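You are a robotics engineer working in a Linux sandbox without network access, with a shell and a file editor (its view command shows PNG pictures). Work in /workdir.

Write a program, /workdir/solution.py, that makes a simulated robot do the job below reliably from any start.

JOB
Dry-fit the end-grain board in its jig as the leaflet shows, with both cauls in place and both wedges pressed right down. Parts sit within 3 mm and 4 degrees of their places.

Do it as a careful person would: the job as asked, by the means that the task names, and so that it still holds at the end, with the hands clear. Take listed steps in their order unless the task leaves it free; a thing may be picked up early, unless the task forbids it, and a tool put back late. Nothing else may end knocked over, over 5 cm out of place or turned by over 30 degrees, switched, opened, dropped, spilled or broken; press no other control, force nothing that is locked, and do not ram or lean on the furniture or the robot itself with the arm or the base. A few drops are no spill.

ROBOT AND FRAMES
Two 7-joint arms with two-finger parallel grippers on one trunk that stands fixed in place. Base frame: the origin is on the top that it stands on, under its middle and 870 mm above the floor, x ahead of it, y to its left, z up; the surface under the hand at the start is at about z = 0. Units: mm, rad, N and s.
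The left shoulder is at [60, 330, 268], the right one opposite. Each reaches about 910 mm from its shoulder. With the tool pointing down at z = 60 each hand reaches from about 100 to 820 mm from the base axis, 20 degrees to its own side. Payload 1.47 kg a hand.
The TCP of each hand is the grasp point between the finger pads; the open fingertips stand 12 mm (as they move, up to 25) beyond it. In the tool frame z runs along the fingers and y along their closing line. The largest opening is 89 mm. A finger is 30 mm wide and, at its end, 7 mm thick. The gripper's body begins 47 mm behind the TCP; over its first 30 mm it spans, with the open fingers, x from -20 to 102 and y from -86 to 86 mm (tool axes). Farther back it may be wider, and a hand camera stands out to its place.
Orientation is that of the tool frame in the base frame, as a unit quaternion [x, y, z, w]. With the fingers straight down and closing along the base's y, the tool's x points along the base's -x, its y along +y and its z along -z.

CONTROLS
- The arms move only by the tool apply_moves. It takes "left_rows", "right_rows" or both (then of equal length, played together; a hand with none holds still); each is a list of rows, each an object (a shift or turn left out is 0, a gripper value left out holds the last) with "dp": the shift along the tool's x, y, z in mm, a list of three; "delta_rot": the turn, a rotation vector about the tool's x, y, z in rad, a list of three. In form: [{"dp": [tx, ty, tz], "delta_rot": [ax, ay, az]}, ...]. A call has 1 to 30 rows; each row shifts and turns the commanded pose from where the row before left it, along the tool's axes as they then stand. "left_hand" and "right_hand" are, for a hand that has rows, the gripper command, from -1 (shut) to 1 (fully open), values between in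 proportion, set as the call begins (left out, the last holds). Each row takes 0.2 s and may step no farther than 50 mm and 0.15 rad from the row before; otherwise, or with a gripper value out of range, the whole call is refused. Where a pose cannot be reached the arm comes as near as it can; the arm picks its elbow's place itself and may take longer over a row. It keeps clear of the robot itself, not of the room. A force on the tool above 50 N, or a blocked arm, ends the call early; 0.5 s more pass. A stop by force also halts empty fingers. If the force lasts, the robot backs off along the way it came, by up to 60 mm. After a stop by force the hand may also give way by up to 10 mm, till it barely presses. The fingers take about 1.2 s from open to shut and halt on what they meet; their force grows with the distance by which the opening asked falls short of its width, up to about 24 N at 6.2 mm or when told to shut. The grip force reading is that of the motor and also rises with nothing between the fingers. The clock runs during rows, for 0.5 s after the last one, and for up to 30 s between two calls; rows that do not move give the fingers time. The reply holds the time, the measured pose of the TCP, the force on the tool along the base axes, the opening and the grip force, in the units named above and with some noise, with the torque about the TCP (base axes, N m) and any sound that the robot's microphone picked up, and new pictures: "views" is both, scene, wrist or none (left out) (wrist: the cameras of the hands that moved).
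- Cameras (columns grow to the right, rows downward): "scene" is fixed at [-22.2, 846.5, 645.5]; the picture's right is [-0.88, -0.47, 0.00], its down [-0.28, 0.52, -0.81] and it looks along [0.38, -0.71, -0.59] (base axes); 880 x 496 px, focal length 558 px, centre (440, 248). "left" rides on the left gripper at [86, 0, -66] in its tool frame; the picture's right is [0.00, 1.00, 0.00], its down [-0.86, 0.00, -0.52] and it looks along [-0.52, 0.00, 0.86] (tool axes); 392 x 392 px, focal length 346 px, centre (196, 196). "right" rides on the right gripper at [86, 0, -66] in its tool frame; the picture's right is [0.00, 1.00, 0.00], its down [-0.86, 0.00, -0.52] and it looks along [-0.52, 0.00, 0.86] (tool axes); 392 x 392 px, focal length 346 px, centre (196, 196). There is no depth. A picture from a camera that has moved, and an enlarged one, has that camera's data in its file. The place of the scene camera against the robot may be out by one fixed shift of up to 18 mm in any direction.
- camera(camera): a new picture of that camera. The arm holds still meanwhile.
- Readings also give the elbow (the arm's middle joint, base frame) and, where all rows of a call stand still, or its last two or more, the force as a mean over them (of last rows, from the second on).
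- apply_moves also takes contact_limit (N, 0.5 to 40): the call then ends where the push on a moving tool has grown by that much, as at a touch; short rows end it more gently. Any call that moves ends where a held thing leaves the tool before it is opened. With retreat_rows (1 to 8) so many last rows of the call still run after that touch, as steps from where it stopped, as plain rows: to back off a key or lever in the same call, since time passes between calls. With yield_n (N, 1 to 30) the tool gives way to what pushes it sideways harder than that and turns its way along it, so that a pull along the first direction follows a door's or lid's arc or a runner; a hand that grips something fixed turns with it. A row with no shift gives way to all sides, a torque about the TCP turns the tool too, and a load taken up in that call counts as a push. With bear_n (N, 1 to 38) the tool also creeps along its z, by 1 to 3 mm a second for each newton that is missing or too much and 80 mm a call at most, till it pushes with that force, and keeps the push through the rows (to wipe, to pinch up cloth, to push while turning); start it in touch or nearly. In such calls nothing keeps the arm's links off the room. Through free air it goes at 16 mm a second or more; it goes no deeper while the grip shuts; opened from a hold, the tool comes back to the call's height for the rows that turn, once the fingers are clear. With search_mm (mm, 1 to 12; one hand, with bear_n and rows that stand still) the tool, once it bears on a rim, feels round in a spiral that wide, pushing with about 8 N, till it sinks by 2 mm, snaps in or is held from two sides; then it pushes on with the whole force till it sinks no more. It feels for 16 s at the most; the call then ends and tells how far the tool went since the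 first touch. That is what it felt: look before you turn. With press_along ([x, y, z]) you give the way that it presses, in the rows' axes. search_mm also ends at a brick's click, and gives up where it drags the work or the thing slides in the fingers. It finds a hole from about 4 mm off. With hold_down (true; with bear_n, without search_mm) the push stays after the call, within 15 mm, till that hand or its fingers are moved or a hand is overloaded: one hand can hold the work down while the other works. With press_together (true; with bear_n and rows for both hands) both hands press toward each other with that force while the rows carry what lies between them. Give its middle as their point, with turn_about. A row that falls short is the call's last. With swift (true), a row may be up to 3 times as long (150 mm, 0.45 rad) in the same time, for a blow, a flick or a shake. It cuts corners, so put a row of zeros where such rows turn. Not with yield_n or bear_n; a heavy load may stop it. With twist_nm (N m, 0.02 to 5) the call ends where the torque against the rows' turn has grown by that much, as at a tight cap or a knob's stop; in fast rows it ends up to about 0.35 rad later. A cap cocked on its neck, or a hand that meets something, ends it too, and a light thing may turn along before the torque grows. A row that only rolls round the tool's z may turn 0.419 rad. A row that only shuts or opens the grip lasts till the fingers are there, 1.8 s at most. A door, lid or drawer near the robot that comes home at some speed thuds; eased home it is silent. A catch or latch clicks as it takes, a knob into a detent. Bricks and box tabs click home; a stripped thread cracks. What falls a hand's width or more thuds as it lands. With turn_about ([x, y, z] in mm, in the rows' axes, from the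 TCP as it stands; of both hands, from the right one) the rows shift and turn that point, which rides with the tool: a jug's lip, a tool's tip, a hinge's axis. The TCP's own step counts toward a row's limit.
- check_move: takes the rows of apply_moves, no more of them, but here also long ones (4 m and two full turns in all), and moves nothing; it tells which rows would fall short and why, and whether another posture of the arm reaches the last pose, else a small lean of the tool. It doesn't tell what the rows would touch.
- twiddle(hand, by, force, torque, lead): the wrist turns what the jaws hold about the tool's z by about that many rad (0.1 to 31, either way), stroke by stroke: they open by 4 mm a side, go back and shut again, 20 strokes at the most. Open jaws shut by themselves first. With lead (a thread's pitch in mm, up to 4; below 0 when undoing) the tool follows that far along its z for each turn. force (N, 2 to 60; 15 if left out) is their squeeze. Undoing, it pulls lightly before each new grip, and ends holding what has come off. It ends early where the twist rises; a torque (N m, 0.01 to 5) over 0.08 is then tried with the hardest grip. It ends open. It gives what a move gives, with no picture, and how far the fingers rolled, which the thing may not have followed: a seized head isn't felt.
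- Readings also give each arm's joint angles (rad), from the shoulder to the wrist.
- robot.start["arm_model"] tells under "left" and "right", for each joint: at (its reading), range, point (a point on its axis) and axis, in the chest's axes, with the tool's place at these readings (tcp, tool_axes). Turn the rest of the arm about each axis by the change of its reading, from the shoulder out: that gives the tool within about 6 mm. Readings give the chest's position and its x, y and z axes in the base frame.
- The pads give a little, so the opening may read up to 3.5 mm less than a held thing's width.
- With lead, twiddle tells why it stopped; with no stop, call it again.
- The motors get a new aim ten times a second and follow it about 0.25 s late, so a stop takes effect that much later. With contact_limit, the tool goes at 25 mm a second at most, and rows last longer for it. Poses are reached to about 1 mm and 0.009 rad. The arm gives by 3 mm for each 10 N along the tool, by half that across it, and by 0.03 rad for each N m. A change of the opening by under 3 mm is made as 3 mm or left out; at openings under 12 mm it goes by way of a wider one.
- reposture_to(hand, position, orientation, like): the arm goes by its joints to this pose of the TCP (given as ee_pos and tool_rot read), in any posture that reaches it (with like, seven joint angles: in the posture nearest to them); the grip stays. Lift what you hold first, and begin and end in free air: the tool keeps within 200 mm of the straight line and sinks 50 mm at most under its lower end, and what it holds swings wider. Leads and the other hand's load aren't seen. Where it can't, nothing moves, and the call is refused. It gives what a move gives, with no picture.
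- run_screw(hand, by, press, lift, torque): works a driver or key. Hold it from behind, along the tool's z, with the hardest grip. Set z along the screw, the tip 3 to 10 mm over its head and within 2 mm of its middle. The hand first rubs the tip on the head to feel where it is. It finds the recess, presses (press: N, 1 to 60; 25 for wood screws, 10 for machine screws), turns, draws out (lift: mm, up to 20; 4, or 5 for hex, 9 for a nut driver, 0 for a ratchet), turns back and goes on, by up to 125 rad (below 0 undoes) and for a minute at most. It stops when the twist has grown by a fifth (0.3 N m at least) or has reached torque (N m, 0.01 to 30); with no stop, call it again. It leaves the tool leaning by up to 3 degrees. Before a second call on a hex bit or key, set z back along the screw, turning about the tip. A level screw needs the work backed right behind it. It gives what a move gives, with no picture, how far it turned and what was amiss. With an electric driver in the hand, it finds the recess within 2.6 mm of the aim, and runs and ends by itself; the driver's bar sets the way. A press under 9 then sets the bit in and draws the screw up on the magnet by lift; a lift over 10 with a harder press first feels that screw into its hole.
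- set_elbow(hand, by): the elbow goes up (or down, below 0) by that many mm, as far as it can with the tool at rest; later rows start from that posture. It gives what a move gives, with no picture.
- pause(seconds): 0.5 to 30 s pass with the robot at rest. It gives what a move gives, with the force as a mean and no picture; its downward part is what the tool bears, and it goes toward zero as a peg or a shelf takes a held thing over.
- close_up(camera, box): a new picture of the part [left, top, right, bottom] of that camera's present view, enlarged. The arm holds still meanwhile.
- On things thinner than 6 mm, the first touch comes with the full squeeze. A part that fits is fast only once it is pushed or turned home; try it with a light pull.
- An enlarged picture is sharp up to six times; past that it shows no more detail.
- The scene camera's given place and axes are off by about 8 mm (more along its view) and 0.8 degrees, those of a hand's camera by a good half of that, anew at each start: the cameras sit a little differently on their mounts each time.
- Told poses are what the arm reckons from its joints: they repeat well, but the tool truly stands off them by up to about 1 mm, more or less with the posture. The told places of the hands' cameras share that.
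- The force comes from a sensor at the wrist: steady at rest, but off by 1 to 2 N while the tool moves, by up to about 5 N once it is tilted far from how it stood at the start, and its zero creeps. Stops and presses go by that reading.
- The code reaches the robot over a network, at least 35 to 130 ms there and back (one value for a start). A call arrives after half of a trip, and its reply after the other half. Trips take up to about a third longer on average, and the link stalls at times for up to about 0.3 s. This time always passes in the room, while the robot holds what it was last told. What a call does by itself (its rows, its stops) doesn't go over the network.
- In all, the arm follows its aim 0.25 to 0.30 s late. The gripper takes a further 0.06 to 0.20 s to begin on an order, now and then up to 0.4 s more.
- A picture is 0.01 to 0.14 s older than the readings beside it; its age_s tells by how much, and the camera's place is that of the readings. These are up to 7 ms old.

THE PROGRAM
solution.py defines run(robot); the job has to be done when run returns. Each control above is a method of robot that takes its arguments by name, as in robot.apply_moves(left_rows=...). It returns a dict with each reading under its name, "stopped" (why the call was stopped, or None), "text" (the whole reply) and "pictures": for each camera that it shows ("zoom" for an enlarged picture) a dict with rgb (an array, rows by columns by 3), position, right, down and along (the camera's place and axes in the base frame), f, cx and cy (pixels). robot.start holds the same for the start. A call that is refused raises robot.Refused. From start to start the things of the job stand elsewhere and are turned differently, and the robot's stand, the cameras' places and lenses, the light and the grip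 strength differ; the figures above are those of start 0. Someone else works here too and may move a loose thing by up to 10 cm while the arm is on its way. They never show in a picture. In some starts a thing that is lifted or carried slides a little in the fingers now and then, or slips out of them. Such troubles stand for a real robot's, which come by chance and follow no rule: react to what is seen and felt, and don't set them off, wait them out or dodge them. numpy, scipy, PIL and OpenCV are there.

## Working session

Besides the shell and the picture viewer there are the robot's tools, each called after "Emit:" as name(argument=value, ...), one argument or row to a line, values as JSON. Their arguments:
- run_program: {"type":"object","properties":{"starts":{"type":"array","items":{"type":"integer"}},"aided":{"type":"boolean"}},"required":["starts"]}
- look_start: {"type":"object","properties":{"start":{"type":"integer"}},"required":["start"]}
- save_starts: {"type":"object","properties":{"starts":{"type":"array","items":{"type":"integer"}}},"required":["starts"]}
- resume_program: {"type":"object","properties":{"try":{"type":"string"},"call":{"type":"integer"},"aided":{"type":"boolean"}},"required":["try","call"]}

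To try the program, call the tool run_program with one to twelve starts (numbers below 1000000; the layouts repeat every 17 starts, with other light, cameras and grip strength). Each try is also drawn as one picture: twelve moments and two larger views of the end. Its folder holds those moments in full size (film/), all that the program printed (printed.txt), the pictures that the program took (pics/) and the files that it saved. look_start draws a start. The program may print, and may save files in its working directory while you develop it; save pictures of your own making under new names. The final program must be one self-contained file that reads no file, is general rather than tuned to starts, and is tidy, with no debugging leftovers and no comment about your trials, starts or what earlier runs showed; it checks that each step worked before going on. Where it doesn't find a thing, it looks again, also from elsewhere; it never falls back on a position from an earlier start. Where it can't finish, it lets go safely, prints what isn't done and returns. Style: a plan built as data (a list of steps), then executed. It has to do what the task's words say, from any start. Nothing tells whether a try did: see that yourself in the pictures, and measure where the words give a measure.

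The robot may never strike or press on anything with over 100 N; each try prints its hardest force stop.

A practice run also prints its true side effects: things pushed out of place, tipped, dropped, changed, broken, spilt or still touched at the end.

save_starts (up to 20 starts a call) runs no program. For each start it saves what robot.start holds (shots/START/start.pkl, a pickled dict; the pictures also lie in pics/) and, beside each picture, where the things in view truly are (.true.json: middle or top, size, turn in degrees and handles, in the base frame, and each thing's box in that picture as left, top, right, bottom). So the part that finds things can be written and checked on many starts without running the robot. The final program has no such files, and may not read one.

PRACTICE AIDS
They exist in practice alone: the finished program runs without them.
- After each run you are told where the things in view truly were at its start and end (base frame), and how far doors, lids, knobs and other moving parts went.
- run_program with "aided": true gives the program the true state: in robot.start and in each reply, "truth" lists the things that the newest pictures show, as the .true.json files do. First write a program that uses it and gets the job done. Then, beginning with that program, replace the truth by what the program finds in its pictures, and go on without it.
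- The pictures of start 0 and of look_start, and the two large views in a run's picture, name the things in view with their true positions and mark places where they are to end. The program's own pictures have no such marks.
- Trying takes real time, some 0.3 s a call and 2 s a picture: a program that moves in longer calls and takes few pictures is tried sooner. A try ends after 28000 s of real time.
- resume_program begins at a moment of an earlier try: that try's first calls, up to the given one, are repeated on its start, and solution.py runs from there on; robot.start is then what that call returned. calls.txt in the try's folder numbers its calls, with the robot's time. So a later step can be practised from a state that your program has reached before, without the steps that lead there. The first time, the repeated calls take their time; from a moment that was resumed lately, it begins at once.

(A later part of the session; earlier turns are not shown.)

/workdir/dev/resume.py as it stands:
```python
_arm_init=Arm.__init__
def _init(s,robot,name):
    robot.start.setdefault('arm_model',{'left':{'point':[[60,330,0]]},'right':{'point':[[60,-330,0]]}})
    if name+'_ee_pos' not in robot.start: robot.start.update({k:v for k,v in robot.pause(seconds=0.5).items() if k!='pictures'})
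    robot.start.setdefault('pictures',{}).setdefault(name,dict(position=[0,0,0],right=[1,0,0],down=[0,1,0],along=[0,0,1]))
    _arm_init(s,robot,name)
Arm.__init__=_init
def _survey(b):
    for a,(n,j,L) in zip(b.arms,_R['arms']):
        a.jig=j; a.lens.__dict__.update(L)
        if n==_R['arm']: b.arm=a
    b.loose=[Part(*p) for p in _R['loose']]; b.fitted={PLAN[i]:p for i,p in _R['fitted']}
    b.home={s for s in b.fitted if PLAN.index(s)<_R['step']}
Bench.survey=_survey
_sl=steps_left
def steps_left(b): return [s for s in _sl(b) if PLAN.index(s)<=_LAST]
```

```bash
cd /workdir; cat src/c_arm.py src/d_bench.py src/e_grips.py
```

```text
# ---------------------------------------------------------------- the arms

WRIST = (0, 0, -250)
# The knuckles, the camera and the wrist, in the tool's frame.
HAND_BODY = [box((-20, 20), (-86, 86), (-77, -47)), box((0, 115), (-25, 25), (-130, -47)),
             box((-45, 45), (-70, 70), (-300, -77))]


class Trouble(Exception):
    """Something did not go as it was meant to."""


class Stuck(Exception):
    """The job cannot go on."""


def pointing_down(heading, lean=0.0, bank=0.0):
    """Fingers down with the camera toward a heading. A lean tips the fingers that way."""
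    return turn(z=heading) @ turn(x=math.pi) @ turn(x=bank, y=lean)


def tool_angles(pose):
    """The heading, lean and bank of the tool."""
    down = -pose[2, :3]
    bank, lean = np.array([down[1], -down[0]]) / np.sinc(math.acos(min(down[2], 1)) / math.pi)
    return np.array([bearing((pose @ turn(x=-bank, y=-lean))[:, 0]), lean, bank])


def hand_solids(opening):
    """The whole hand in the tool's frame."""
    link = box((-16, 16), (opening / 2, opening / 2 + 32), (-47, finger_reach(opening) - 35))
    return [*finger_solids(opening), link, link * (1, -1, 1), *HAND_BODY]


def rows_between(poses):
    steps = [inverse(a) @ b for a, b in zip(poses, poses[1:])]
    return [{"dp": place(step).tolist(), "delta_rot": rotation_vector(step).tolist()} for step in steps]


class Arm:
    """One arm with its hand and its camera."""

    def __init__(self, robot, name):
        self.robot, self.name = robot, name
        self.side = 1 if name == "left" else -1
        self.reading = robot.start
        self.shoulder = np.add(robot.start["chest position"], robot.start["arm_model"][name]["point"][0])
        self.lens = Lens(inverse(self.pose) @ camera_pose(robot.start["pictures"][name]))
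        self.rest = shift(330, self.side * 500, 300) @ pointing_down(0)
        self.jig = None

    @property
    def pose(self):
        rotation = Rotation.from_quat(self.reading[f"{self.name}_tool_rot"])
        return shift(*self.reading[f"{self.name}_ee_pos"]) @ turn(*rotation.as_rotvec())

    @property
    def opening(self):
        return self.reading[f"{self.name}_grip_width"]

    def outward(self, point):
        """The level way from the shoulder to a point."""
        return (point - self.shoulder)[:2]

    def roll(self, pose):
        """About how far the wrist has to roll from the middle of its range for a pose."""
        return wrapped(tool_angles(pose)[0] - bearing(self.outward(place(pose))))

    def strain(self, pose):
        """0 for a pose that is easily reached, and over 1 for one that is not worth asking for."""
        wrist = norm(self.outward(moved(pose, WRIST)))
        trailing = norm(self.outward(place(pose))) - wrist
        return max((self.roll(pose) / 2.95) ** 4, (230 - wrist) / 70, (wrist - 700) / 120,
                   (trailing - 125) / 40)

    def sweep(self, first, change, count):
        """Poses along a change of place and tool angles, swinging wide of the arm's own foot."""
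        states = np.linspace(first, first + change, count + 1)
        outward = states[:, :2] - self.shoulder[:2]
        radii = norm(outward, axis=1, keepdims=True)
        least = np.linspace(*np.minimum(radii[[0, -1]], 280), count + 1)
        states[:, :2] += outward * np.maximum(least / radii - 1, 0)
        return [shift(*state[:3]) @ pointing_down(*state[3:]) for state in states]

    def path(self, goals, step=45.0, swing=0.14, start=None):
        """Poses that lead through the goals, rolling the wrist the way that its range allows."""
        poses = [self.pose if start is None else start]
        roll = self.side * self.reading[f"{self.name}_joint angles"][6] if start is None else 0
        roll += wrapped(self.roll(poses[0]) - roll)
        for goal in goals:
            first, last = (np.r_[place(pose), tool_angles(pose)] for pose in (poses[-1], goal))
            change = last - first
            change[3] = wrapped(change[3])
            slew = wrapped(bearing(self.outward(last[:3])) - bearing(self.outward(first[:3])))
            roll += change[3] - slew
            if abs(change[3] - slew) > 0.3:
                change[3] += wrapped(roll) - roll
                roll = wrapped(roll)
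            pace = max(max(norm(row["dp"]) / step, norm(row["delta_rot"]) / swing)
                       for row in rows_between(self.sweep(first, change, 12)))
            poses += self.sweep(first, change, max(1, math.ceil(12 * pace)))[1:]
        return poses

    def reaches(self, *goals):
        rows = rows_between(self.path(goals, 160, 0.8))
        try:
            return "fall short" not in self.robot.check_move(**{f"{self.name}_rows": rows})["text"]
        except self.robot.Refused:
            return False

    def play(self, rows, opening=None, **options):
        """Play any number of rows; tells why they were stopped, or None."""
        if opening is not None:
            options[f"{self.name}_hand"] = float(np.clip(2 * opening / WIDE_OPEN - 1, -1, 1))
        for end in reversed(range(len(rows), 0, -30)):
            options[f"{self.name}_rows"] = rows[max(0, end - 30):end]
            try:
                self.reading = self.robot.apply_moves(**options)
            except self.robot.Refused as refusal:
                raise Trouble(f"a move was refused ({refusal})") from refusal
            if self.reading["stopped"]:
                return self.reading["stopped"]
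        return None

    def go(self, *goals, step=45.0, opening=None):
        """Move through free air."""
        for waypoints in (goals, goals[-1:]):
            stopped = self.play(rows_between(self.path(waypoints, step)) + [{}], opening)
            if stopped:
                raise Trouble(stopped)
            self.raise_elbow()
            if norm(place(self.pose) - place(goals[-1])) < 5:
                return
        raise Trouble(f"the {self.name} arm fell short")

    def raise_elbow(self):
        """Work near the arm's foot swings the elbow aside, where it uses up the shoulder's range."""
        out = self.outward(moved(self.pose, WRIST))
        elbow = self.outward(self.reading[f"{self.name}_elbow"])
        if norm(out) > 260 and abs(elbow @ (out[1], -out[0])) > 110 * norm(out):
            with contextlib.suppress(self.robot.Refused):
                self.reading = self.robot.set_elbow(hand=self.name, by=150)

    def feel(self, goal, force=5.0, creep=0.0):
        """Move straight toward a pose, very slowly for its last `creep` mm; tells of a touch."""
        way = place(goal) - place(self.pose)
        near = shift(*-way * min(1, creep / max(norm(way), 1e-6))) @ goal
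        count = math.ceil(norm(place(goal) - place(near)) / 1.2)
        poses = self.path([near], 5, 0.06)
        poses += [shift(*(place(goal) - place(near)) * (i + 1) / count) @ near for i in range(count)]
        stopped = self.play(rows_between(poses) + [{}], contact_limit=force)
        if not stopped and norm(place(self.pose) - place(goal)) > 5:
            raise Trouble(f"the {self.name} arm fell short")
        return bool(stopped)

    def set_fingers(self, opening):
        self.play([{}], opening)

    def look(self):
        return View(self.robot.camera(camera=self.name)["pictures"][self.name], self.lens, self.opening)

    def viewpoint(self, spot, distance, heading, lean):
        """The tool's pose that has a spot in the middle of the camera's picture."""
        facing = pointing_down(heading, lean)
        return shift(*spot - moved(facing @ self.lens.mount, (0, 0, distance))) @ facing


# ---------------------------------------------------------------- knowing the bench

# Ways to look at a spot, as (wrist roll, lean); the first three that can be reached are used.
SCAN_ANGLES = [(-1.1, 0.2), (0, 0.4), (1.1, 0.2), (0.5, -0.1), (-0.5, -0.1), (2, 0.2), (-2, 0.2), (0, 0.7)]
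# Views of the jig that calibrate a camera, as (spot in the jig, distance, heading, lean).
CALIBRATION_VIEWS = [(JIG_MIDDLE, 380, -2.97, 0.1), (JIG_MIDDLE, 380, -0.17, 0.35),
                     (JIG_MIDDLE, 300, 1.4, 0.1), ((197, 87, 0), 190, 0, 0)]
FAR, NEAR = 450, 290
# The mats lie this far to either side of the jig's middle; with it they fill the work area.
MAT_DISTANCE = 300
WORK_AREA = (165, 465)
# Where to look for a part that is missing, as (ahead, aside, distance) from the jig's middle.
SEARCH = [(0, 300, FAR), (0, 0, FAR), (0, -300, FAR),
          *itertools.product((-100, 100), (200, 400, 0, -200, -400), [NEAR])]


class Bench:
    """Where everything is, and the arm that is at work among it."""

    def __init__(self, robot):
        self.arms = [Arm(robot, "right"), Arm(robot, "left")]
        self.arm = None
        self.loose = []
        self.fitted = {}
        self.home = set()
        self.held = None
        self.setbacks = 0

    def use(self, arm):
        """Only one arm works at a time, while the other waits at its side."""
        if self.arm not in (None, arm):
            self.travel(self.arm.rest)
        self.arm = arm
        return arm

    def arm_for(self, spot):
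        right, left = self.arms
        return left if spot[1] > self.middle[1] else right

    def solids(self, arm, but=None):
        """The jig and every part, in the frame in which an arm sees them."""
        fitted = [moved(pose, SOLIDS[step.kind]) for step, pose in self.fitted.items() if step is not but]
        return [*moved(arm.jig, [JIG_PLATE, *JIG_RAILS, *fitted]),
                *(part.solid for part in self.loose if part is not but)]

    def obstacles(self, arm, but=None, ground=MAT_TOP):
        top = box((0, 900), (-900, 900), (ground - 50, ground))
        return [*self.solids(arm, but), moved(arm.jig, LEAFLET), top]

    @property
    def middle(self):
        return moved(self.arm.jig, JIG_MIDDLE)

    def in_work_area(self, spot):
        return (np.abs(spot - self.middle)[:2] < WORK_AREA).all()

    def ground_at(self, spot):
        """The height of what a part would lie on at a spot: the board, the jig or a mat."""
        inside = moved(inverse(self.arm.jig), (*spot[:2], JIG_FLOOR))[:2]
        solids = [JIG_PLATE, *(moved(pose, SOLIDS[step.kind]) for step, pose in self.fitted.items())]
        return max((JIG_FLOOR + solid[:, 2].max() for solid in solids
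                    if (solid[:, :2].min(axis=0) < inside).all() and (inside < solid[:, :2].max(axis=0)).all()),
                   default=MAT_TOP)

    def route(self, arm, start, goal, load=(), but=None):
        """Waypoints up from one pose, over the parts and clear of the leaflet, to above another."""
        solids = [*hand_solids(CELL), *load]
        top = np.max(self.solids(arm, but), axis=(0, 1))[2] + 10

        def lack(pose):
            return max(0, top - moved(pose, solids)[..., 2].min())

        ends = [shift(z=lack(pose)) @ pose for pose in (start, goal)]
        between = arm.path(ends[1:], start=ends[0])
        ends = [shift(z=max(map(lack, between))) @ pose for pose in ends]
        gaps = [clearance(solids, pose, [moved(arm.jig, LEAFLET)]) for pose in between]
        if min(gaps) >= min(gaps[0], gaps[-1], 10):
            return ends
        pulls = [JIG_MIDDLE[0] - (inverse(arm.jig) @ pose)[0, 3] for pose in ends]
        return [ends[0], *(shift(*arm.jig[:3, 0] * max(0, pull)) @ pose for pull, pose in zip(pulls, ends)),
                ends[1]]

    def travel(self, goal, opening=WIDE_OPEN):
        rise, *rest = self.route(self.arm, self.arm.pose, goal)
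        if rise[2, 3] > self.arm.pose[2, 3] + 8:
            self.arm.go(rise)
        self.arm.go(*rest, goal, opening=opening)

    def can_visit(self, pose, room=8, but=None):
        arm = self.arm
        return (arm.strain(pose) < 1
                and clearance(hand_solids(WIDE_OPEN), pose, self.obstacles(arm, but)) > room
                and arm.reaches(*self.route(arm, arm.pose, pose), pose))

    def spread_arms(self):
        for arm in reversed(self.arms):
            x, y, z = place(arm.pose)
            arm.go(shift(x - 30, y, max(z, 350)) @ attitude(arm.pose), shift(z=50) @ arm.rest)

    def sight_jig(self, arm):
        """Find the jig with an arm's camera, and calibrate that camera on it."""
        self.use(arm)
        for spot in ((310, 0, 0), (310, -150, 0), (310, 150, 0), (250, 0, 0)):
            arm.go(arm.viewpoint(np.add(spot, (0, 0, JIG_FLOOR)), 480, -arm.side * QUARTER, 0.545))
            views = [arm.look()]
            rough = find_jig(views[0])
            if rough is None:
                continue
            for point, distance, heading, lean in CALIBRATION_VIEWS:
                with contextlib.suppress(Trouble):
                    arm.go(arm.viewpoint(moved(rough, point), distance, arm.side * heading, lean))
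                views.append(arm.look())
            arm.jig = calibrate(views, rough)
            if agreement(views, JIG_RAILS, "rail", arm.jig) > 0.4:
                return
        raise Trouble("the jig was not found")

    def views_of(self, spot, distance):
        arm, views = self.arm, []
        spot = np.array([*spot[:2], JIG_FLOOR])
        for roll, lean in SCAN_ANGLES:
            pose = arm.viewpoint(spot, distance, bearing(arm.outward(spot)) + arm.side * roll, lean)
            if len(views) < 3 and self.can_visit(pose):
                self.travel(pose)
                views.append(arm.look())
        return views

    def scan(self, spot, distance):
        """Look at the bench around a spot from several sides, and renew what is known of it."""
        views, radius = self.views_of(spot, distance), distance // 2
        if not views:
            return
        self.loose = [part for part in self.loose
                      if np.abs(place(part.pose) - spot)[:2].max() > 0.7 * radius]
        known = self.loose + [Part(step.kind, self.arm.jig @ pose) for step, pose in self.fitted.items()]
        found = [part for kind in SOLIDS for part in find_parts(
            views, kind, spot, radius, self.ground_at, [part.solid for part in known if part.kind == kind])]
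        for part in sorted(found, key=lambda part: -part.score):
            part.seen_near = distance == NEAR
            if clearance([SOLIDS[part.kind]], part.pose, self.solids(self.arm)) > -8:
                self.loose.append(part)

    def sure_of(self, part):
        """Off the work area there are other wooden things, which may look somewhat like a part."""
        needed = 0.45 if self.in_work_area(place(part.pose)) else 0.62 if part.upright else 0.75
        return part.score > needed and (part.upright or part.seen_near)

    def find(self, kind, count):
        """So many loose parts of a kind, the best seen first; missing ones are searched for."""
        search = [(self.middle + (ahead, self.arm.side * aside, 0), distance)
                  for ahead, aside, distance in SEARCH]
        while True:
            parts = [part for part in self.loose if part.kind == kind]
            sure = sorted(filter(self.sure_of, parts), key=lambda part: -part.score)
            glimpses = [part for part in parts if not part.seen_near and part not in sure]
            if len(sure) >= count or not (glimpses or search):
                return sure[:count]
            if glimpses:
                self.loose.remove(glimpses[0])
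                search.insert(0, (place(glimpses[0].pose), NEAR))
            spot, distance = search.pop(0)
            self.use(self.arm_for(spot))
            self.scan(spot, distance)

    def strays(self):
        """The loose parts that lie in the jig or reach into it."""
        return [part for part in filter(self.sure_of, self.loose)
                if clearance([JIG_INSIDE], self.arm.jig, [part.solid]) < 0]

    def mat_of(self, arm):
        return self.middle + (0, arm.side * MAT_DISTANCE, 0)

    def survey(self):
        self.spread_arms()
        for arm in self.arms:
            self.sight_jig(arm)
            self.scan(self.mat_of(arm), FAR)

    def resight(self, view, load=()):
        """Correct the jig's pose by what a near view shows of its rails."""
        arm = self.arm
        bare = view.past([*self.solids(arm)[1 + len(JIG_RAILS):], *load])
        bare.clear = cv2.erode(bare.clear, np.ones((13, 13), np.uint8))
        arm.jig = adjust([bare], JIG_RAILS, "rail", lambda d, jig=arm.jig: jig @ shift(*d), (1, 1), (4, 3, 2), 24)


# ---------------------------------------------------------------- choosing grips

# How far the fingertips reach down a part's sides, the best first.
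GRIP_DEPTHS = {"caul": (10, 8), "wedge": (16, 12, 8), "block": (16, 13, 10.5, 7)}
GRIP_LEANS = (0, -0.3, 0.3, -0.52)
GRIP_OFFSETS = (0, 7, -7, 14, -14, 26, -26, 42, -42, 72, -72)
FINGER_EDGE = 15.0
FINGER_ROOM = 20.0
END_ROOM = 8.0
RELEASE = 5.0
HOVER = 55.0
WEDGE_FORCE = 35.0


@dataclass
class Move:
    """How a part is taken, and where it goes. The grip is the tool's pose in the part's frame."""
    arm: Arm
    part: Part
    grip: np.ndarray
    width: float
    opening: float = WIDE_OPEN
    goal: np.ndarray = None

    @property
    def pick(self):
        return self.part.pose @ self.grip

    @property
    def load(self):
        return [moved(inverse(self.grip), SOLIDS[self.part.kind])]


def backed_off(pose, distance):
    """The pose raised as nearly straight up as it can be without moving along the closing line."""
    up = pose[2, :3] * (1, 0, 1)
    return pose @ shift(*up * distance / norm(up))


def comfortable(pose):
    if pose[2, 2] > 0:
        return False
    _, lean, bank = tool_angles(pose)
    return -0.65 < lean < 1.15 and abs(bank) < 0.7


def takings(arm, part):
    """All ways in which an arm might take a part, each with a measure of how poor it is."""
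    depths = GRIP_DEPTHS.get(part.kind, GRIP_DEPTHS["block"])
    best_offset = 14 if part.kind == "caul" else 0    # keeps one end of a caul in the camera's view
    for facing, lean in itertools.product(SQUARE_TURNS, GRIP_LEANS):
        length, width, height = size_of(part.kind) @ np.abs(facing[:3, :3])
        held = part.pose @ facing @ turn(y=lean)
        if width > WIDE_OPEN - 12 or not comfortable(held):
            continue
        awkward = 2 * abs(lean) + 4 * (1 + held[2, 2]) + 2 * max(0, arm.strain(held)) + width / 20
        for (rank, depth), offset in itertools.product(enumerate(depths), GRIP_OFFSETS):
            if abs(offset) <= max(7, length / 2 - 10):
                grip = facing @ shift(offset, 0, depth - height / 2) @ turn(y=lean) @ shift(z=-finger_reach(width))
                yield awkward + 0.5 * rank ** 1.5 + abs(offset - best_offset) / 12, Move(arm, part, grip, width)


def jig_axis(jig, direction):
    """The jig's level axis that is nearest to a direction; it points away from a fence."""
    return jig[:3, np.abs(direction[:3] @ jig[:3, :2]).argmax()]


def plain_stations(move):
    return [move.goal @ move.grip]


def block_stations(move):
    """A block comes down with room for the inner finger, and then slides endways into line."""
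    home = move.goal @ move.grip
    along, across = (jig_axis(move.arm.jig, home[:, axis]) for axis in (0, 1))
    beside = shift(*across * FINGER_ROOM) @ home
    return [shift(*along * END_ROOM) @ beside, beside]


def caul_stations(move):
    """A caul goes down its slot until the fingers are just over the board, and then up to the board."""
    home = move.goal @ move.grip
    tips = moved(inverse(move.arm.jig) @ home, finger_solids(move.width))[..., 2].min()
    against = shift(z=BLOCK_HEIGHT + 1.5 - tips) @ home
    return [shift(*jig_axis(move.arm.jig, home[:, 1]) * 4.5) @ against, against]


def wedge_stations(move):
    """A wedge starts over the middle of its slot, and then goes down along the caul."""
    home = move.goal @ move.grip
    outward = jig_axis(move.arm.jig, move.goal[:, 1])
    return [shift(*1.5 * outward) @ shift(z=30) @ home, shift(z=2) @ home]


def plan_move(bench, parts, places, stations_of):
    """The best way to bring one of some parts to one of the places given for each arm, or None."""
    variety = np.random.default_rng(bench.setbacks)    # a way that keeps failing is not repeated
    options = []
    for part in parts:
        arm = max(places, key=lambda arm: arm is bench.arm_for(place(part.pose)))
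        handicap = 2 * (1 - part.score) + 0.5 * (arm is not bench.arm)
        options += [(cost + handicap + variety.uniform(0, max(0, bench.setbacks - 1)), move)
                    for cost, move in takings(arm, part)]
    options.sort(key=lambda option: option[0])
    beyond_reach = set()
    for (pick_strain, margin), put_strain in itertools.product(((0.6, 3.0), (1.0, 1.0)), (0.3, 1.0)):
        for _, move in options:
            if move.arm.strain(move.pick) > pick_strain or not fit_fingers(bench, move, margin):
                continue
            for move.goal in goals_for(move, places[move.arm], put_strain):
                stations = stations_of(move)
                key = move.part, *np.round([move.pick[:3, 0], stations[0][:3, 0]], 1).ravel()
                if key in beyond_reach or not has_room(bench, move, stations):
                    continue
                if within_reach(bench, move, stations):
                    return move
                beyond_reach.add(key)
    return None


def over_known_ground(bench, pose):
    """A hand that leans far carries its wrist low, so that has to stay over the work area."""
    return pose[2, 2] < -0.75 or bench.in_work_area(moved(pose, WRIST))


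def fit_fingers(bench, move, margin):
    """Choose how far to open the fingers, if they have room around the part at all."""
    others = bench.obstacles(move.arm, move.part, min(MAT_TOP, move.part.solid[:, 2].min()))
    if (not over_known_ground(bench, move.pick) or clearance(HAND_BODY, np.eye(4), move.load) < 3
            or clearance(finger_solids(move.width), move.pick, others) < margin):
        return False
    for play in (10, 7, 4):
        move.opening = min(move.width + 2 * play, WIDE_OPEN)
        gaps = (clearance(hand_solids(move.opening), backed_off(move.pick, height), others)
                for height in (0, 15, 30, HOVER))
        if all(gap >= max(margin, play - 4) for gap in gaps):
            return True
    return False


def goals_for(move, places, most_strain):
    """The poses in which the part could be left at these places, the easiest for the arm first."""
    turns = [like for like in LIKENESSES[move.part.kind] if comfortable(places[0] @ like @ move.grip)]
    goals = [(move.arm.strain(spot @ like @ move.grip), spot @ like) for spot in places for like in turns]
    return [goal for strain, goal in sorted(goals, key=lambda option: option[0]) if strain <= most_strain]


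def has_room(bench, move, stations):
    into_jig = len(stations) > 1
    if into_jig and stations[0][2, 2] > -0.9 or not over_known_ground(bench, stations[0]):
        return False
    others = bench.obstacles(move.arm, move.part)
    return all(clearance(hand_solids(move.width + RELEASE), pose, others) > 0.5
               and clearance(move.load, pose, others) > -3.5 for pose in stations)


def within_reach(bench, move, stations):
    arm, hover = bench.use(move.arm), backed_off(move.pick, HOVER)
    return arm.reaches(*bench.route(arm, arm.pose, hover)[1:], move.pick,
                       *bench.route(arm, move.pick, stations[0], move.load, move.part), stations[0])
```

```bash
cd /workdir; cat dev/awkward.py dev/debug.py dev/tr.sh dev/resume.sh dev/replay.py; ls dev; ls runs | tail -30
```

```text
# ===== practice fixture: set parts down gently in awkward poses, to exercise the recovery
_fetch=fetch; _tried=set(); _rng=None
def fetch(bench, step, parts):
    global _rng
    _rng=_rng or np.random.default_rng(int(abs(bench.arm.jig[0,3])*1e6)%100000)
    first=step not in _tried; _tried.add(step)
    if not first or _rng.random()>(0.9 if step.kind in('caul','wedge') else 0.3): return _fetch(bench,step,parts)
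    move=plan_move(bench,parts,{a:[a.jig@step.pose] for a in bench.arms},HANDLING.get(step.kind,HANDLING['block'])[0])
    if not move or not take(bench,move): return
    arm=move.arm; obs=bench.obstacles(arm); hand=hand_solids(move.width+24)
    bank0=_rng.choice([0,0.65,0.65]) if step.kind in('caul','wedge') else _rng.choice([0,0,0.5,0.95])
    dlean=_rng.choice([0,0,0.9]) if step.kind in('wedge','purpleheart','padauk') and not bank0 else 0
    for i in range(400):
        spot=place(move.pick)+_rng.uniform(0.1,1.05)*(place(move.goal)-place(move.pick))+_rng.normal(0,15,3)
        h=_rng.uniform(0,math.tau); b=bank0*_rng.choice([-1,1])*(i<300)
        pose=shift(*spot[:2],140)@pointing_down(h,tool_angles(move.pick)[1]+dlean*(i<300),b)
        if arm.strain(pose)>0.4 or clearance(hand+move.load,pose,obs)<10: continue
        while clearance(hand+move.load,shift(z=-2)@pose,obs)>1.5: pose=shift(z=-2)@pose
        if clearance(move.load,shift(z=-12)@pose,obs)>0 or not bench.in_work_area(moved(pose,WRIST)): continue
        if arm.reaches(*bench.route(arm,arm.pose,pose,move.load),pose): break
    else: raise Trouble('fixture: no place')
    carry(bench,move,pose); lower(move,pose,0); let_go(bench,move)
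    raise Trouble(f'FIXTURE {PLAN.index(step)}')


# ================= development logging (never part of the final file)
import pickle as _pk, time as _tm, sys as _sys, traceback as _tb
np.set_printoptions(suppress=True, linewidth=200, precision=1)
import builtins as _bi
_F=open('trace.txt','w')
def print(*a,**k):
    _bi.print(*a,file=_F,flush=True)
    if not str(a[0]).startswith((' ','STEP')): _bi.print(*[str(x)[:150] for x in a])
_S = dict(truth=[], t=0, n=0, log=[], arms=None)
def _tpose(t):
    k=[k for k in SOLIDS if k in t['name']]
    return k[0] if k else None
def _near(kind, p):
    c=[t for t in _S['truth'] if _tpose(t)==kind]
    return min(c,key=lambda t:norm(np.array(t['centre'])-p)) if c else None
def _ps(p): return f"{p.kind[:4]} {place(p.pose)} y{math.degrees(bearing(p.pose[:,0])):.1f} t{math.degrees(tilt(p.pose)):.0f} s{p.score:.2f}"
def _ts(p):
    t=_near(p.kind,place(p.pose))
    return f" | true {t['centre']} y{t['yaw']} t{t['tilt']} err {place(p.pose)-t['centre']}" if t else ''
class _Spy:
    def __init__(s,r): s.r=r; s.start=r.start; s.Refused=r.Refused; _S['truth']=r.start.get('truth',[])
    def __getattr__(s,name):
        f=getattr(s.r,name)
        def call(**kw):
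            _S['n']+=1
            try: rep=f(**kw)
            except s.r.Refused as e:
                print('   REFUSED',name,str(e)[:200]); raise
            if rep.get('truth'): _S['truth']=rep['truth']
            if name=='apply_moves':
                h='left' if 'left_rows' in kw else 'right'; _S['t']=rep['t']
                who=[fr.name for fr in _tb.extract_stack()[-5:-2]]
                print(f"   .{_S['n']} t{rep['t']:.0f} {'/'.join(w for w in who if w!='w')} {h[0]} n{len(kw[h+'_rows'])} {np.array(rep[h+'_ee_pos'])} F{np.array(rep[h+'_force'])} w{rep[h+'_grip_width']} g{rep[h+'_grip_force']} j{np.array(rep[h+'_joint angles'])}",(rep['stopped'] or '').split('; the comm')[0].replace('the force on the tool changed by as much as was asked','TOUCH').replace('stopped in ','')[:150],{k:v for k,v in rep.items() if not k.startswith(('left','right','chest','stopped','head')) and k not in('t','text','stopped','pictures','truth')} or '')
                _tx=[l for l in rep['text'].split('\n') if not l.startswith(('t:','left_','right_','chest','head','left joints allow','right joints allow','stopped'))]
                if _tx: print('     TEXT',_tx)
            elif name=='set_elbow':
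                h=kw['hand']; print(f"   .{_S['n']} t{rep['t']:.0f} ELBOW {np.array(rep[h+'_ee_pos'])} j{np.array(rep[h+'_joint angles'])} {rep[h+'_elbow']}",[l for l in rep['text'].split('\n') if not l.startswith(('t:','left_','right_','chest','head','left joints allow','right joints allow'))])
            elif name=='check_move':
                if 'short' in rep['text']: print(f"   .{_S['n']} check",rep['text'][:150])
            elif name=='camera':
                _S['log'].append((_S['n'],kw['camera'],{k:v for k,v in rep['pictures'][kw['camera']].items() if k!='rgb'},rep.get('truth')))
            return rep
        return call
def _wrap(name,after=None,before=None,owner=None):
    f=getattr(owner,name) if owner else globals()[name]
    def w(*a,**k):
        if before: before(*a,**k)
        t0=_tm.process_time(); r=f(*a,**k); _S['dt']=_tm.process_time()-t0
        if after: after(r,*a,**k)
        return r
    setattr(owner,name,w) if owner else globals().__setitem__(name,w)
def _fit(r,*a,**k):
    who=_sys._getframe(2).f_code.co_name
    if who not in('<genexpr>','identify','<listcomp>','refit') and not (who=='look_in_hand' and isinstance(a[0],list)): print(f"  @{_S['n']} {who}: {_ps(r)}{_ts(r)}")
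_wrap('fit_part',_fit); _wrap('fit_upright',_fit)
def _scan(r,b,spot,d):
    print(f"  @{_S['n']} scan {np.array(spot)} {d} cpu {_S['dt']:.1f}")
    for p in b.loose:
        if np.abs(place(p.pose)[:2]-spot[:2]).max()<d/2+40: print('     ',_ps(p)+_ts(p))
_wrap('scan',_scan,owner=Bench)
_wrap('resight',lambda r,b,*a:print('  jig',place(b.arm.jig)),owner=Bench)
_wrap('sight_jig',lambda r,b,a:print('  jig',place(a.jig),round(math.degrees(bearing(a.jig[:,0])),2),place(a.lens.offset)),owner=Bench)
_wrap('plan_move',lambda m,*a:print(f"  plan cpu {_S['dt']:.1f}",m and f"{m.arm.name} {_ps(m.part)} grip {place(m.grip)} w{m.width:.0f}/{m.opening:.0f} pick {np.degrees(tool_angles(m.pick))} put {place(m.goal)} {np.degrees(tool_angles(m.goal@m.grip))}"))
def _step(b,s):
    print(f"STEP {PLAN.index(s)} {s.kind} call {_S['n']} t{_S['t']:.0f}")
    _S['states'][_S['n']]=dict(step=PLAN.index(s),arm=b.arm.name,arms=[(a.name,a.jig,dict(a.lens.__dict__)) for a in b.arms],loose=[(p.kind,p.pose,p.score,p.seen_near) for p in b.loose],fitted=[(PLAN.index(k),v) for k,v in b.fitted.items()])
_S['states']={}
_wrap('advance',before=_step)
_wrap('refit',_fit)
_run=run
def run(robot):
    try: _run(_Spy(robot))
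    finally:
        print('END t',_S['t'],'calls',_S['n'])
        _pk.dump((_S['log'],_S['states']),open('log.pkl','wb'))
#!/bin/bash
# tr.sh RUN STEP [all]
f=/workdir/runs/$1/trace.txt
if [ -n "$3" ]; then P='^xxxx'; else P='travel/go|let_go/go|take/go|push/go|  jig |set_fingers.*g0\.|lower/go|ELBOW'; fi
awk -v s="$2" '/^STEP/{on=($2==s)} on' $f | grep -Ev "$P" | sed -E 's/j\[[^]]*\]//; s/  +/ /g; s/\[ /[/g; s/ \]/]/g; s/[a-z_]+\/([a-z_]+\/[a-z_]+)/\1/' | cut -c1-175
#!/bin/bash
# resume.sh RUN STEP [LASTSTEP] -> builds solution.py that continues RUN at the beginning of STEP; prints the call number
cd /workdir; ./build.sh debug
python3 - "$@" <<'P'
import sys,pickle
run,step=sys.argv[1],int(sys.argv[2]); last=int(sys.argv[3]) if len(sys.argv)>3 else 99
log,st=pickle.load(open(f'runs/{run}/log.pkl','rb')); n=min(k for k,v in st.items() if v['step']==step)
open('solution.py','a').write(f"\n_R=_pk.loads({pickle.dumps(st[n])!r}); _S['n']={n}; _LAST={last}\n"+open('dev/resume.py').read())
print('resume',run,'call',n)
P
import sys,pickle,glob,re,time; sys.path.insert(0,'dev')
import sol
from sol import *
from PIL import Image
cv2.setNumThreads(1)
np.set_printoptions(suppress=True,linewidth=200,precision=2)
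def tparts(T):
    out=[]
    for t in T or []:
        k=[k for k in SOLIDS if k in t['name']]
        if k: p=Part(k[0],shift(*t['centre'])@turn(z=math.radians(t['yaw']-(90 if k[0]=='wedge' else 0)))); p.tilt=t['tilt']; out.append(p)
    return out
class Run:
    def __init__(s,d):
        s.d=d; log,s.states=pickle.load(open(d+'/log.pkl','rb')); s.pics={x[0]:x for x in log}
        st=s.states[min(s.states)]; s.lens={}; s.jig={}
        for n,j,L in st['arms']: s.lens[n]=Lens(None); s.lens[n].__dict__.update(L); s.jig[n]=j
        import os
        s.files=dict(zip(sorted(s.pics),sorted([f for f in glob.glob(d+'/pics/*.png') if '/000_' not in f],key=lambda f:int(os.path.basename(f).split('_')[0]))))
        s.txt=open(d+('/trace.txt' if os.path.exists(d+'/trace.txt') else '/printed.txt')).read()
        s.w={int(a):float(b) for a,b in re.findall(r'   \.(\d+) .*? w(-?[\d.]+) g',s.txt)}
    def view(s,n):
        _,cam,meta,T=s.pics[n]; w=s.w[max(k for k in s.w if k<n)]
        v=View(dict(meta,rgb=np.array(Image.open(s.files[n]).convert('RGB'))),s.lens[cam],w); v.truth=tparts(T); v.cam=cam
        return v
    def calls(s,who): return [(int(n),[k for k in SOLIDS if k.startswith(kk)][0]) for n,kk in re.findall(r'@(\d+) '+who+r': (\w+)',s.txt)]
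S.pkl
awkward.py
ba.pkl
ba.py
base.py
col.pkl
col.py
collect.py
debug.py
draw.py
ed.py
endcheck.py
mont.py
ortho.py
replay.py
resume.py
resume.sh
sol.py
t1.py
t10.py
t11.py
t12.py
t13.py
t14.py
t15.py
t2.py
t3.py
t4.py
t5.py
t6.py
t7.py
t8.py
t9.py
t_close.py
t_col.py
t_vis.py
tr.sh
014_start2
014_start5
014_start6
014_start7
014_start8
014_start9
015_start1
015_start15
015_start17
015_start19
015_start20
015_start21
015_start23
015_start27
015_start29
015_start31
015_start8
015_start9
016_start35
016_start36
016_start37
016_start38
016_start39
016_start41
016_start42
016_start45
016_start46
016_start47
016_start50
016_start51
```

```bash
cd /workdir; dev/tr.sh 016_start46 16 | head -70
```

```text
STEP 16 wedge call 653 t1018
 plan cpu 0.0 right wedg [290.9 -193.8 32.] y89.8 t0 s0.92 grip [0. 0. 32.] w20/40 pick [89.8 0. -0.] put [212.6 68.9 43.] [89.8 0. -0.]
 @657 take: wedg [290.9 -193.9 32.] y89.7 t0 s0.97 | true [291.0, -195.0, 32.0] y180.0 t0 err [-0.1 1.1 0.]
 .660 t1027 take/feel r n8 [290.9 -193.2 63.7] F[-0.2 0.3 -0.1] w39.6 g0.0 
 .661 t1029 take/set_fingers r n1 [290.9 -193.2 63.7] F[0. 0.4 -0.1] w19.6 g27.5 
 .663 t1034 carry/go r n21 [244.7 -71. 132.9] F[-0.7 0.5 -0.7] w19.6 g27.7 
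 .665 t1039 lower/feel r n16 [244. -72.1 74.3] F[-0.5 0.6 -0.4] w19.6 g28.2 
Looking again: FIXTURE 16
 @677 scan [252.5 -59.2 93.2] 290 cpu 1.7
 wedg [217. -92.5 18.8] y-179.9 t56 s0.93 | true [217.0, -93.0, 18.0] y90.0 t47 err [-0. 0.5 0.8]
 @686 review: purp [400.1 -2.2 34.] y179.8 t0 s0.91 | true [399.0, -4.0, 34.0] y0.0 t0 err [1.1 1.8 0.]
 @686 review: caul [327.1 -29.1 33.] y179.9 t0 s0.92 | true [326.0, -30.0, 33.0] y180.0 t0 err [1.1 0.9 0.]
 @686 review: mapl [363.8 87.3 34.] y-90.4 t0 s0.90 | true [363.0, 86.0, 34.0] y-90.0 t0 err [0.8 1.3 0.]
 @686 review: waln [327.5 141.1 34.] y179.7 t0 s0.93 | true [327.0, 140.0, 34.0] y0.0 t0 err [0.5 1.1 0.]
 @686 review: cher [346. 32.9 34.] y-179.8 t0 s0.94 | true [345.0, 32.0, 34.0] y180.0 t0 err [1. 0.9 0.]
 @686 review: mapl [292.1 51.3 34.] y-90.0 t0 s0.93 | true [291.0, 50.0, 34.0] y90.0 t0 err [1.1 1.3 0.]
 @686 review: waln [327.5 -1.7 34.] y179.7 t0 s0.94 | true [327.0, -4.0, 34.0] y0.0 t0 err [0.5 2.3 0.]
 @686 review: purp [256.1 -1.5 34.] y179.8 t0 s0.88 | true [255.0, -4.0, 34.0] y0.0 t0 err [1.1 2.5 0.]
 @686 review: waln [400. 68.9 34.] y-89.9 t0 s0.87 | true [399.0, 68.0, 34.0] y-90.0 t0 err [1. 0.9 0.]
 @686 review: wedg [328.7 -48. 43.] y179.1 t0 s0.90 | true [217.0, -93.0, 18.0] y90.0 t47 err [111.7 45. 25.]
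 @686 review: waln [256.2 69. 34.] y-90.3 t0 s0.88 | true [255.0, 68.0, 34.0] y90.0 t0 err [1.2 1. 0.]
 @686 review: purp [400.6 141. 34.] y179.8 t0 s0.91 | true [399.0, 140.0, 34.0] y90.0 t0 err [1.6 1. 0.]
 @686 review: pada [328. 69.4 34.] y-180.0 t0 s0.91 | true [327.0, 68.0, 34.0] y0.0 t0 err [1. 1.4 0.]
 @686 review: caul [229.9 68.8 33.] y-90.0 t0 s0.91 | true [229.0, 67.0, 33.0] y-90.0 t0 err [0.9 1.8 0.]
 @686 review: purp [256.3 141.5 34.] y-179.8 t0 s0.89 | true [255.0, 140.0, 34.0] y0.0 t0 err [1.3 1.5 0.]
 @686 review: cher [309.5 106.4 34.] y-179.9 t0 s0.87 | true [309.0, 104.0, 34.0] y0.0 t0 err [0.5 2.4 0.]
STEP 16 wedge call 686 t1066
 plan cpu 0.3 right wedg [217. -92.5 18.8] y-179.9 t56 s0.93 grip [-0. 13.6 36.2] w54/74 pick [-89.8 39.3 -0.5] put [212.6 68.9 43.] [179.8 -17.2 -0.]
 @689 take: wedg [217.3 -93.6 19.6] y180.0 t58 s0.96 | true [217.0, -93.0, 18.0] y90.0 t47 err [0.3 -0.6 1.6]
 .692 t1075 take/feel r n8 [218. -70.1 50.3] F[-0.4 0.6 -0.2] w73.6 g0.0 
 .693 t1077 take/set_fingers r n1 [218. -70.1 50.4] F[-0.4 0.5 -0.1] w54.0 g27.3 
 .694 t1080 carry/go r n9 [214. -46. 144.2] F[-0.3 0.8 -0.8] w54.0 g27.4 
 .695 t1086 carry/go r n30 [197.5 68.4 150.] F[0. 0.4 -0.3] w54.0 g26.8 
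 @696 look_in_hand: wedg [211.5 67.9 114.5] y89.5 t0 s0.96 | true [214.0, 68.0, 114.0] y-1.0 t11 err [-2.5 -0.1 0.5]
 .698 t1091 lower/feel r n13 [197.5 68.7 108.5] F[-0.2 0.6 -0.2] w54.0 g27.1 
 .699 t1097 put_wedge/feel r n26 [197.5 69.4 81.6] F[-3.5 0.5 2.3] w54.0 g27.3 
 @704 inspect: wedg [211.8 68.3 45.1] y90.2 t0 s0.92 | true [215.0, 69.0, 44.0] y0.0 t7 err [-3.2 -0.7 1.1]
 .706 t1107 settle_wedge/set_fingers r n1 [211.5 68.2 104.3] F[-0.8 0.6 0.1] w0.0 g20.2 
 .707 t1111 settle_wedge/feel r n18 [211.4 68.6 91.3] F[-0.6 0.2 0.5] w0.0 g20.6 row 17 (right hand): TOUCH 
 .708 t1114 advance/settle_wedge r n15 [213.4 69.2 90.8] F[-3.5 -14. 35.] w0.0 g22.3 
 .709 t1116 advance/settle_wedge r n2 [211.8 67.8 96.1] F[-0.4 0.6 -0.3] w0.0 g20.4 
 .710 t1118 settle_wedge/feel r n11 [211.3 68.7 91.6] F[-0.3 0.4 0.1] w0.0 g20.4 row 9 (right hand): TOUCH 
 @720 review: purp [400.3 -2.1 34.] y179.4 t0 s0.92 | true [399.0, -4.0, 34.0] y0.0 t0 err [1.3 1.9 0.]
 @720 review: caul [326.9 -29.4 33.] y179.9 t0 s0.91 | true [326.0, -30.0, 33.0] y-180.0 t0 err [0.9 0.6 0.]
 @720 review: mapl [364.1 87.7 34.] y-90.2 t0 s0.91 | true [363.0, 86.0, 34.0] y-90.0 t0 err [1.1 1.7 0.]
 @720 review: waln [327.4 141.4 34.] y179.5 t0 s0.90 | true [327.0, 140.0, 34.0] y0.0 t0 err [0.4 1.4 0.]
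 @720 review: cher [346.2 32.9 34.] y-179.9 t0 s0.94 | true [345.0, 32.0, 34.0] y180.0 t0 err [1.2 0.9 0.]
 @720 review: mapl [292.3 51.3 34.] y-90.1 t0 s0.90 | true [291.0, 50.0, 34.0] y90.0 t0 err [1.3 1.3 0.]
 @720 review: waln [327.3 -1.7 34.] y179.8 t0 s0.93 | true [327.0, -4.0, 34.0] y0.0 t0 err [0.3 2.3 0.]
 @720 review: purp [256.1 -1.5 34.] y179.9 t0 s0.88 | true [255.0, -4.0, 34.0] y0.0 t0 err [1.1 2.5 0.]
 @720 review: waln [400.2 69. 34.] y-90.0 t0 s0.88 | true [399.0, 68.0, 34.0] y-90.0 t0 err [1.2 1. 0.]
 @720 review: wedg [328.8 -48. 43.] y179.2 t0 s0.94 | true [214.0, 69.0, 44.0] y0.0 t5 err [114.8 -117. -1.]
 @720 review: waln [256.4 69.1 34.] y-90.1 t0 s0.88 | true [255.0, 68.0, 34.0] y90.0 t0 err [1.4 1.1 0.]
 @720 review: purp [400.7 141.1 34.] y-179.5 t0 s0.90 | true [399.0, 140.0, 34.0] y90.0 t0 err [1.7 1.1 0.]
 @720 review: pada [328.2 69.4 34.] y-179.8 t0 s0.94 | true [327.0, 68.0, 34.0] y0.0 t0 err [1.2 1.4 0.]
 @720 review: caul [229.6 68.7 33.] y-89.9 t0 s0.85 | true [229.0, 67.0, 33.0] y-90.0 t0 err [0.6 1.7 0.]
 @720 review: purp [256.2 141.6 34.] y180.0 t0 s0.85 | true [255.0, 140.0, 34.0] y0.0 t0 err [1.2 1.6 0.]
 @720 review: wedg [212.3 70.7 43.] y89.2 t0 s0.81 | true [214.0, 69.0, 44.0] y0.0 t5 err [-1.7 1.7 -1.]
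 @720 review: cher [309.5 106.2 34.] y-179.3 t0 s0.88 | true [309.0, 104.0, 34.0] y0.0 t0 err [0.5 2.2 0.]
STEP 16 wedge call 720 t1127
 @723 inspect: wedg [213.3 70.1 43.4] y90.2 t1 s0.94 | true [214.0, 69.0, 44.0] y0.0 t5 err [-0.7 1.1 -0.6]
 .725 t1134 settle_wedge/set_fingers r n1 [212.6 68.6 103.8] F[-0.3 0.5 -0.1] w0.0 g22.9 
 .726 t1138 settle_wedge/feel r n17 [213. 69.1 91.6] F[-0.6 0.4 0.5] w0.0 g22.6 row 14 (right hand): TOUCH 
 .727 t1141 advance/settle_wedge r n15 [214.6 69.2 90.9] F[-3.5 -16.7 35.1] w0.0 g21.7 
 .728 t1142 advance/settle_wedge r n2 [212.2 69. 97.9] F[-0.3 0.4 0.] w0.0 g22.8 
 .729 t1145 settle_wedge/feel r n12 [213.2 68.9 91.5] F[-0.4 0.3 0.3] w0.0 g22.5 row 9 (right hand): TOUCH 
```

```bash
cd /workdir; dev/tr.sh 016_start47 15 | grep -Ev "^ \.[0-9]+ t.*(carry|views_of)" | head -70
```

```text
STEP 15 wedge call 717 t1099
 plan cpu 0.0 right wedg [257.6 -227.7 32.] y122.9 t0 s0.96 grip [-0. 0. 32.] w20/40 pick [-57.1 -0. -0.] put [327.5 -49.2 43.] [-0.4 -0. -0.]
 @720 take: wedg [257.7 -228.2 32.] y122.4 t0 s0.92 | true [257.0, -227.0, 32.0] y-147.0 t0 err [0.7 -1.2 0.]
 .723 t1107 take/feel r n8 [257.5 -228.5 64.2] F[-0.1 -0.3 -0.2] w39.6 g0.1 
 .724 t1108 take/set_fingers r n1 [257.5 -228.5 64.2] F[0. -0.2 0.] w19.6 g28.2 
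 .728 t1120 lower/feel r n20 [299.2 -182.7 65.7] F[-0.2 -0.3 0.2] w19.2 g27.5 row 20 (right hand): TOUCH 
Looking again: FIXTURE 15
 @741 scan [299. -182.5 90.3] 290 cpu 2.3
 wedg [283.1 -348.2 32.] y-15.5 t0 s0.88 | true [323.0, -164.0, 16.0] y39.0 t82 err [-39.9 -184.2 16.]
 wedg [323.8 -165.5 14.2] y128.4 t96 s0.95 | true [323.0, -164.0, 16.0] y39.0 t82 err [0.8 -1.5 -1.8]
STEP 15 wedge call 741 t1133
 plan cpu 0.1 right wedg [283.1 -348.2 32.] y-15.5 t0 s0.88 grip [0. 0. 29.2] w54/74 pick [-105.5 0. -0.] put [327.5 -49.2 43.] [89.6 0. -0.]
 @744 take: wedg [283.5 -348.1 32.] y-16.1 t0 s0.98 | true [323.0, -164.0, 16.0] y39.0 t82 err [-39.5 -184.1 16.]
 .747 t1144 take/feel r n7 [283.7 -347.7 61.4] F[-0.2 -0.6 -0.1] w74.4 g0.0 
 .748 t1146 take/set_fingers r n1 [283.8 -347.7 61.5] F[-0.4 -0.2 0.] w54.0 g27.1 
 @750 look_in_hand: wedg [326.9 -52.2 104.9] y179.4 t1 s0.95 | true [323.0, -164.0, 16.0] y39.0 t82 err [3.9 111.8 88.9]
 .752 t1157 lower/feel r n11 [328.3 -49.9 108.] F[-0.1 -0.4 -0.2] w54.0 g27.3 
 .753 t1163 put_wedge/feel r n26 [327.8 -48.4 79.9] F[-0.1 2.7 0.9] w54.0 g27.1 
 @759 inspect: wedg [328.1 -47.5 44.7] y179.2 t0 s0.96 | true [323.0, -164.0, 16.0] y39.0 t82 err [5.1 116.5 28.7]
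 .761 t1173 settle_wedge/set_fingers r n1 [327.3 -48.3 103.7] F[-0.2 -0.5 -0.2] w0.0 g22.9 
 .762 t1176 settle_wedge/feel r n17 [327.3 -47.8 90.2] F[-0.2 -0.3 0.1] w0.0 g22.1 row 15 (right hand): TOUCH 
 .763 t1180 advance/settle_wedge r n15 [328.5 -45.9 90.2] F[-9.6 -9.9 35.] w0.0 g22.0 
 .764 t1181 advance/settle_wedge r n2 [327. -48.3 96.3] F[0. -0.3 -0.2] w0.0 g22.9 
 .765 t1184 settle_wedge/feel r n11 [327. -47. 90.3] F[-0.2 -0.4 0.5] w0.0 g22.1 row 10 (right hand): TOUCH 
```

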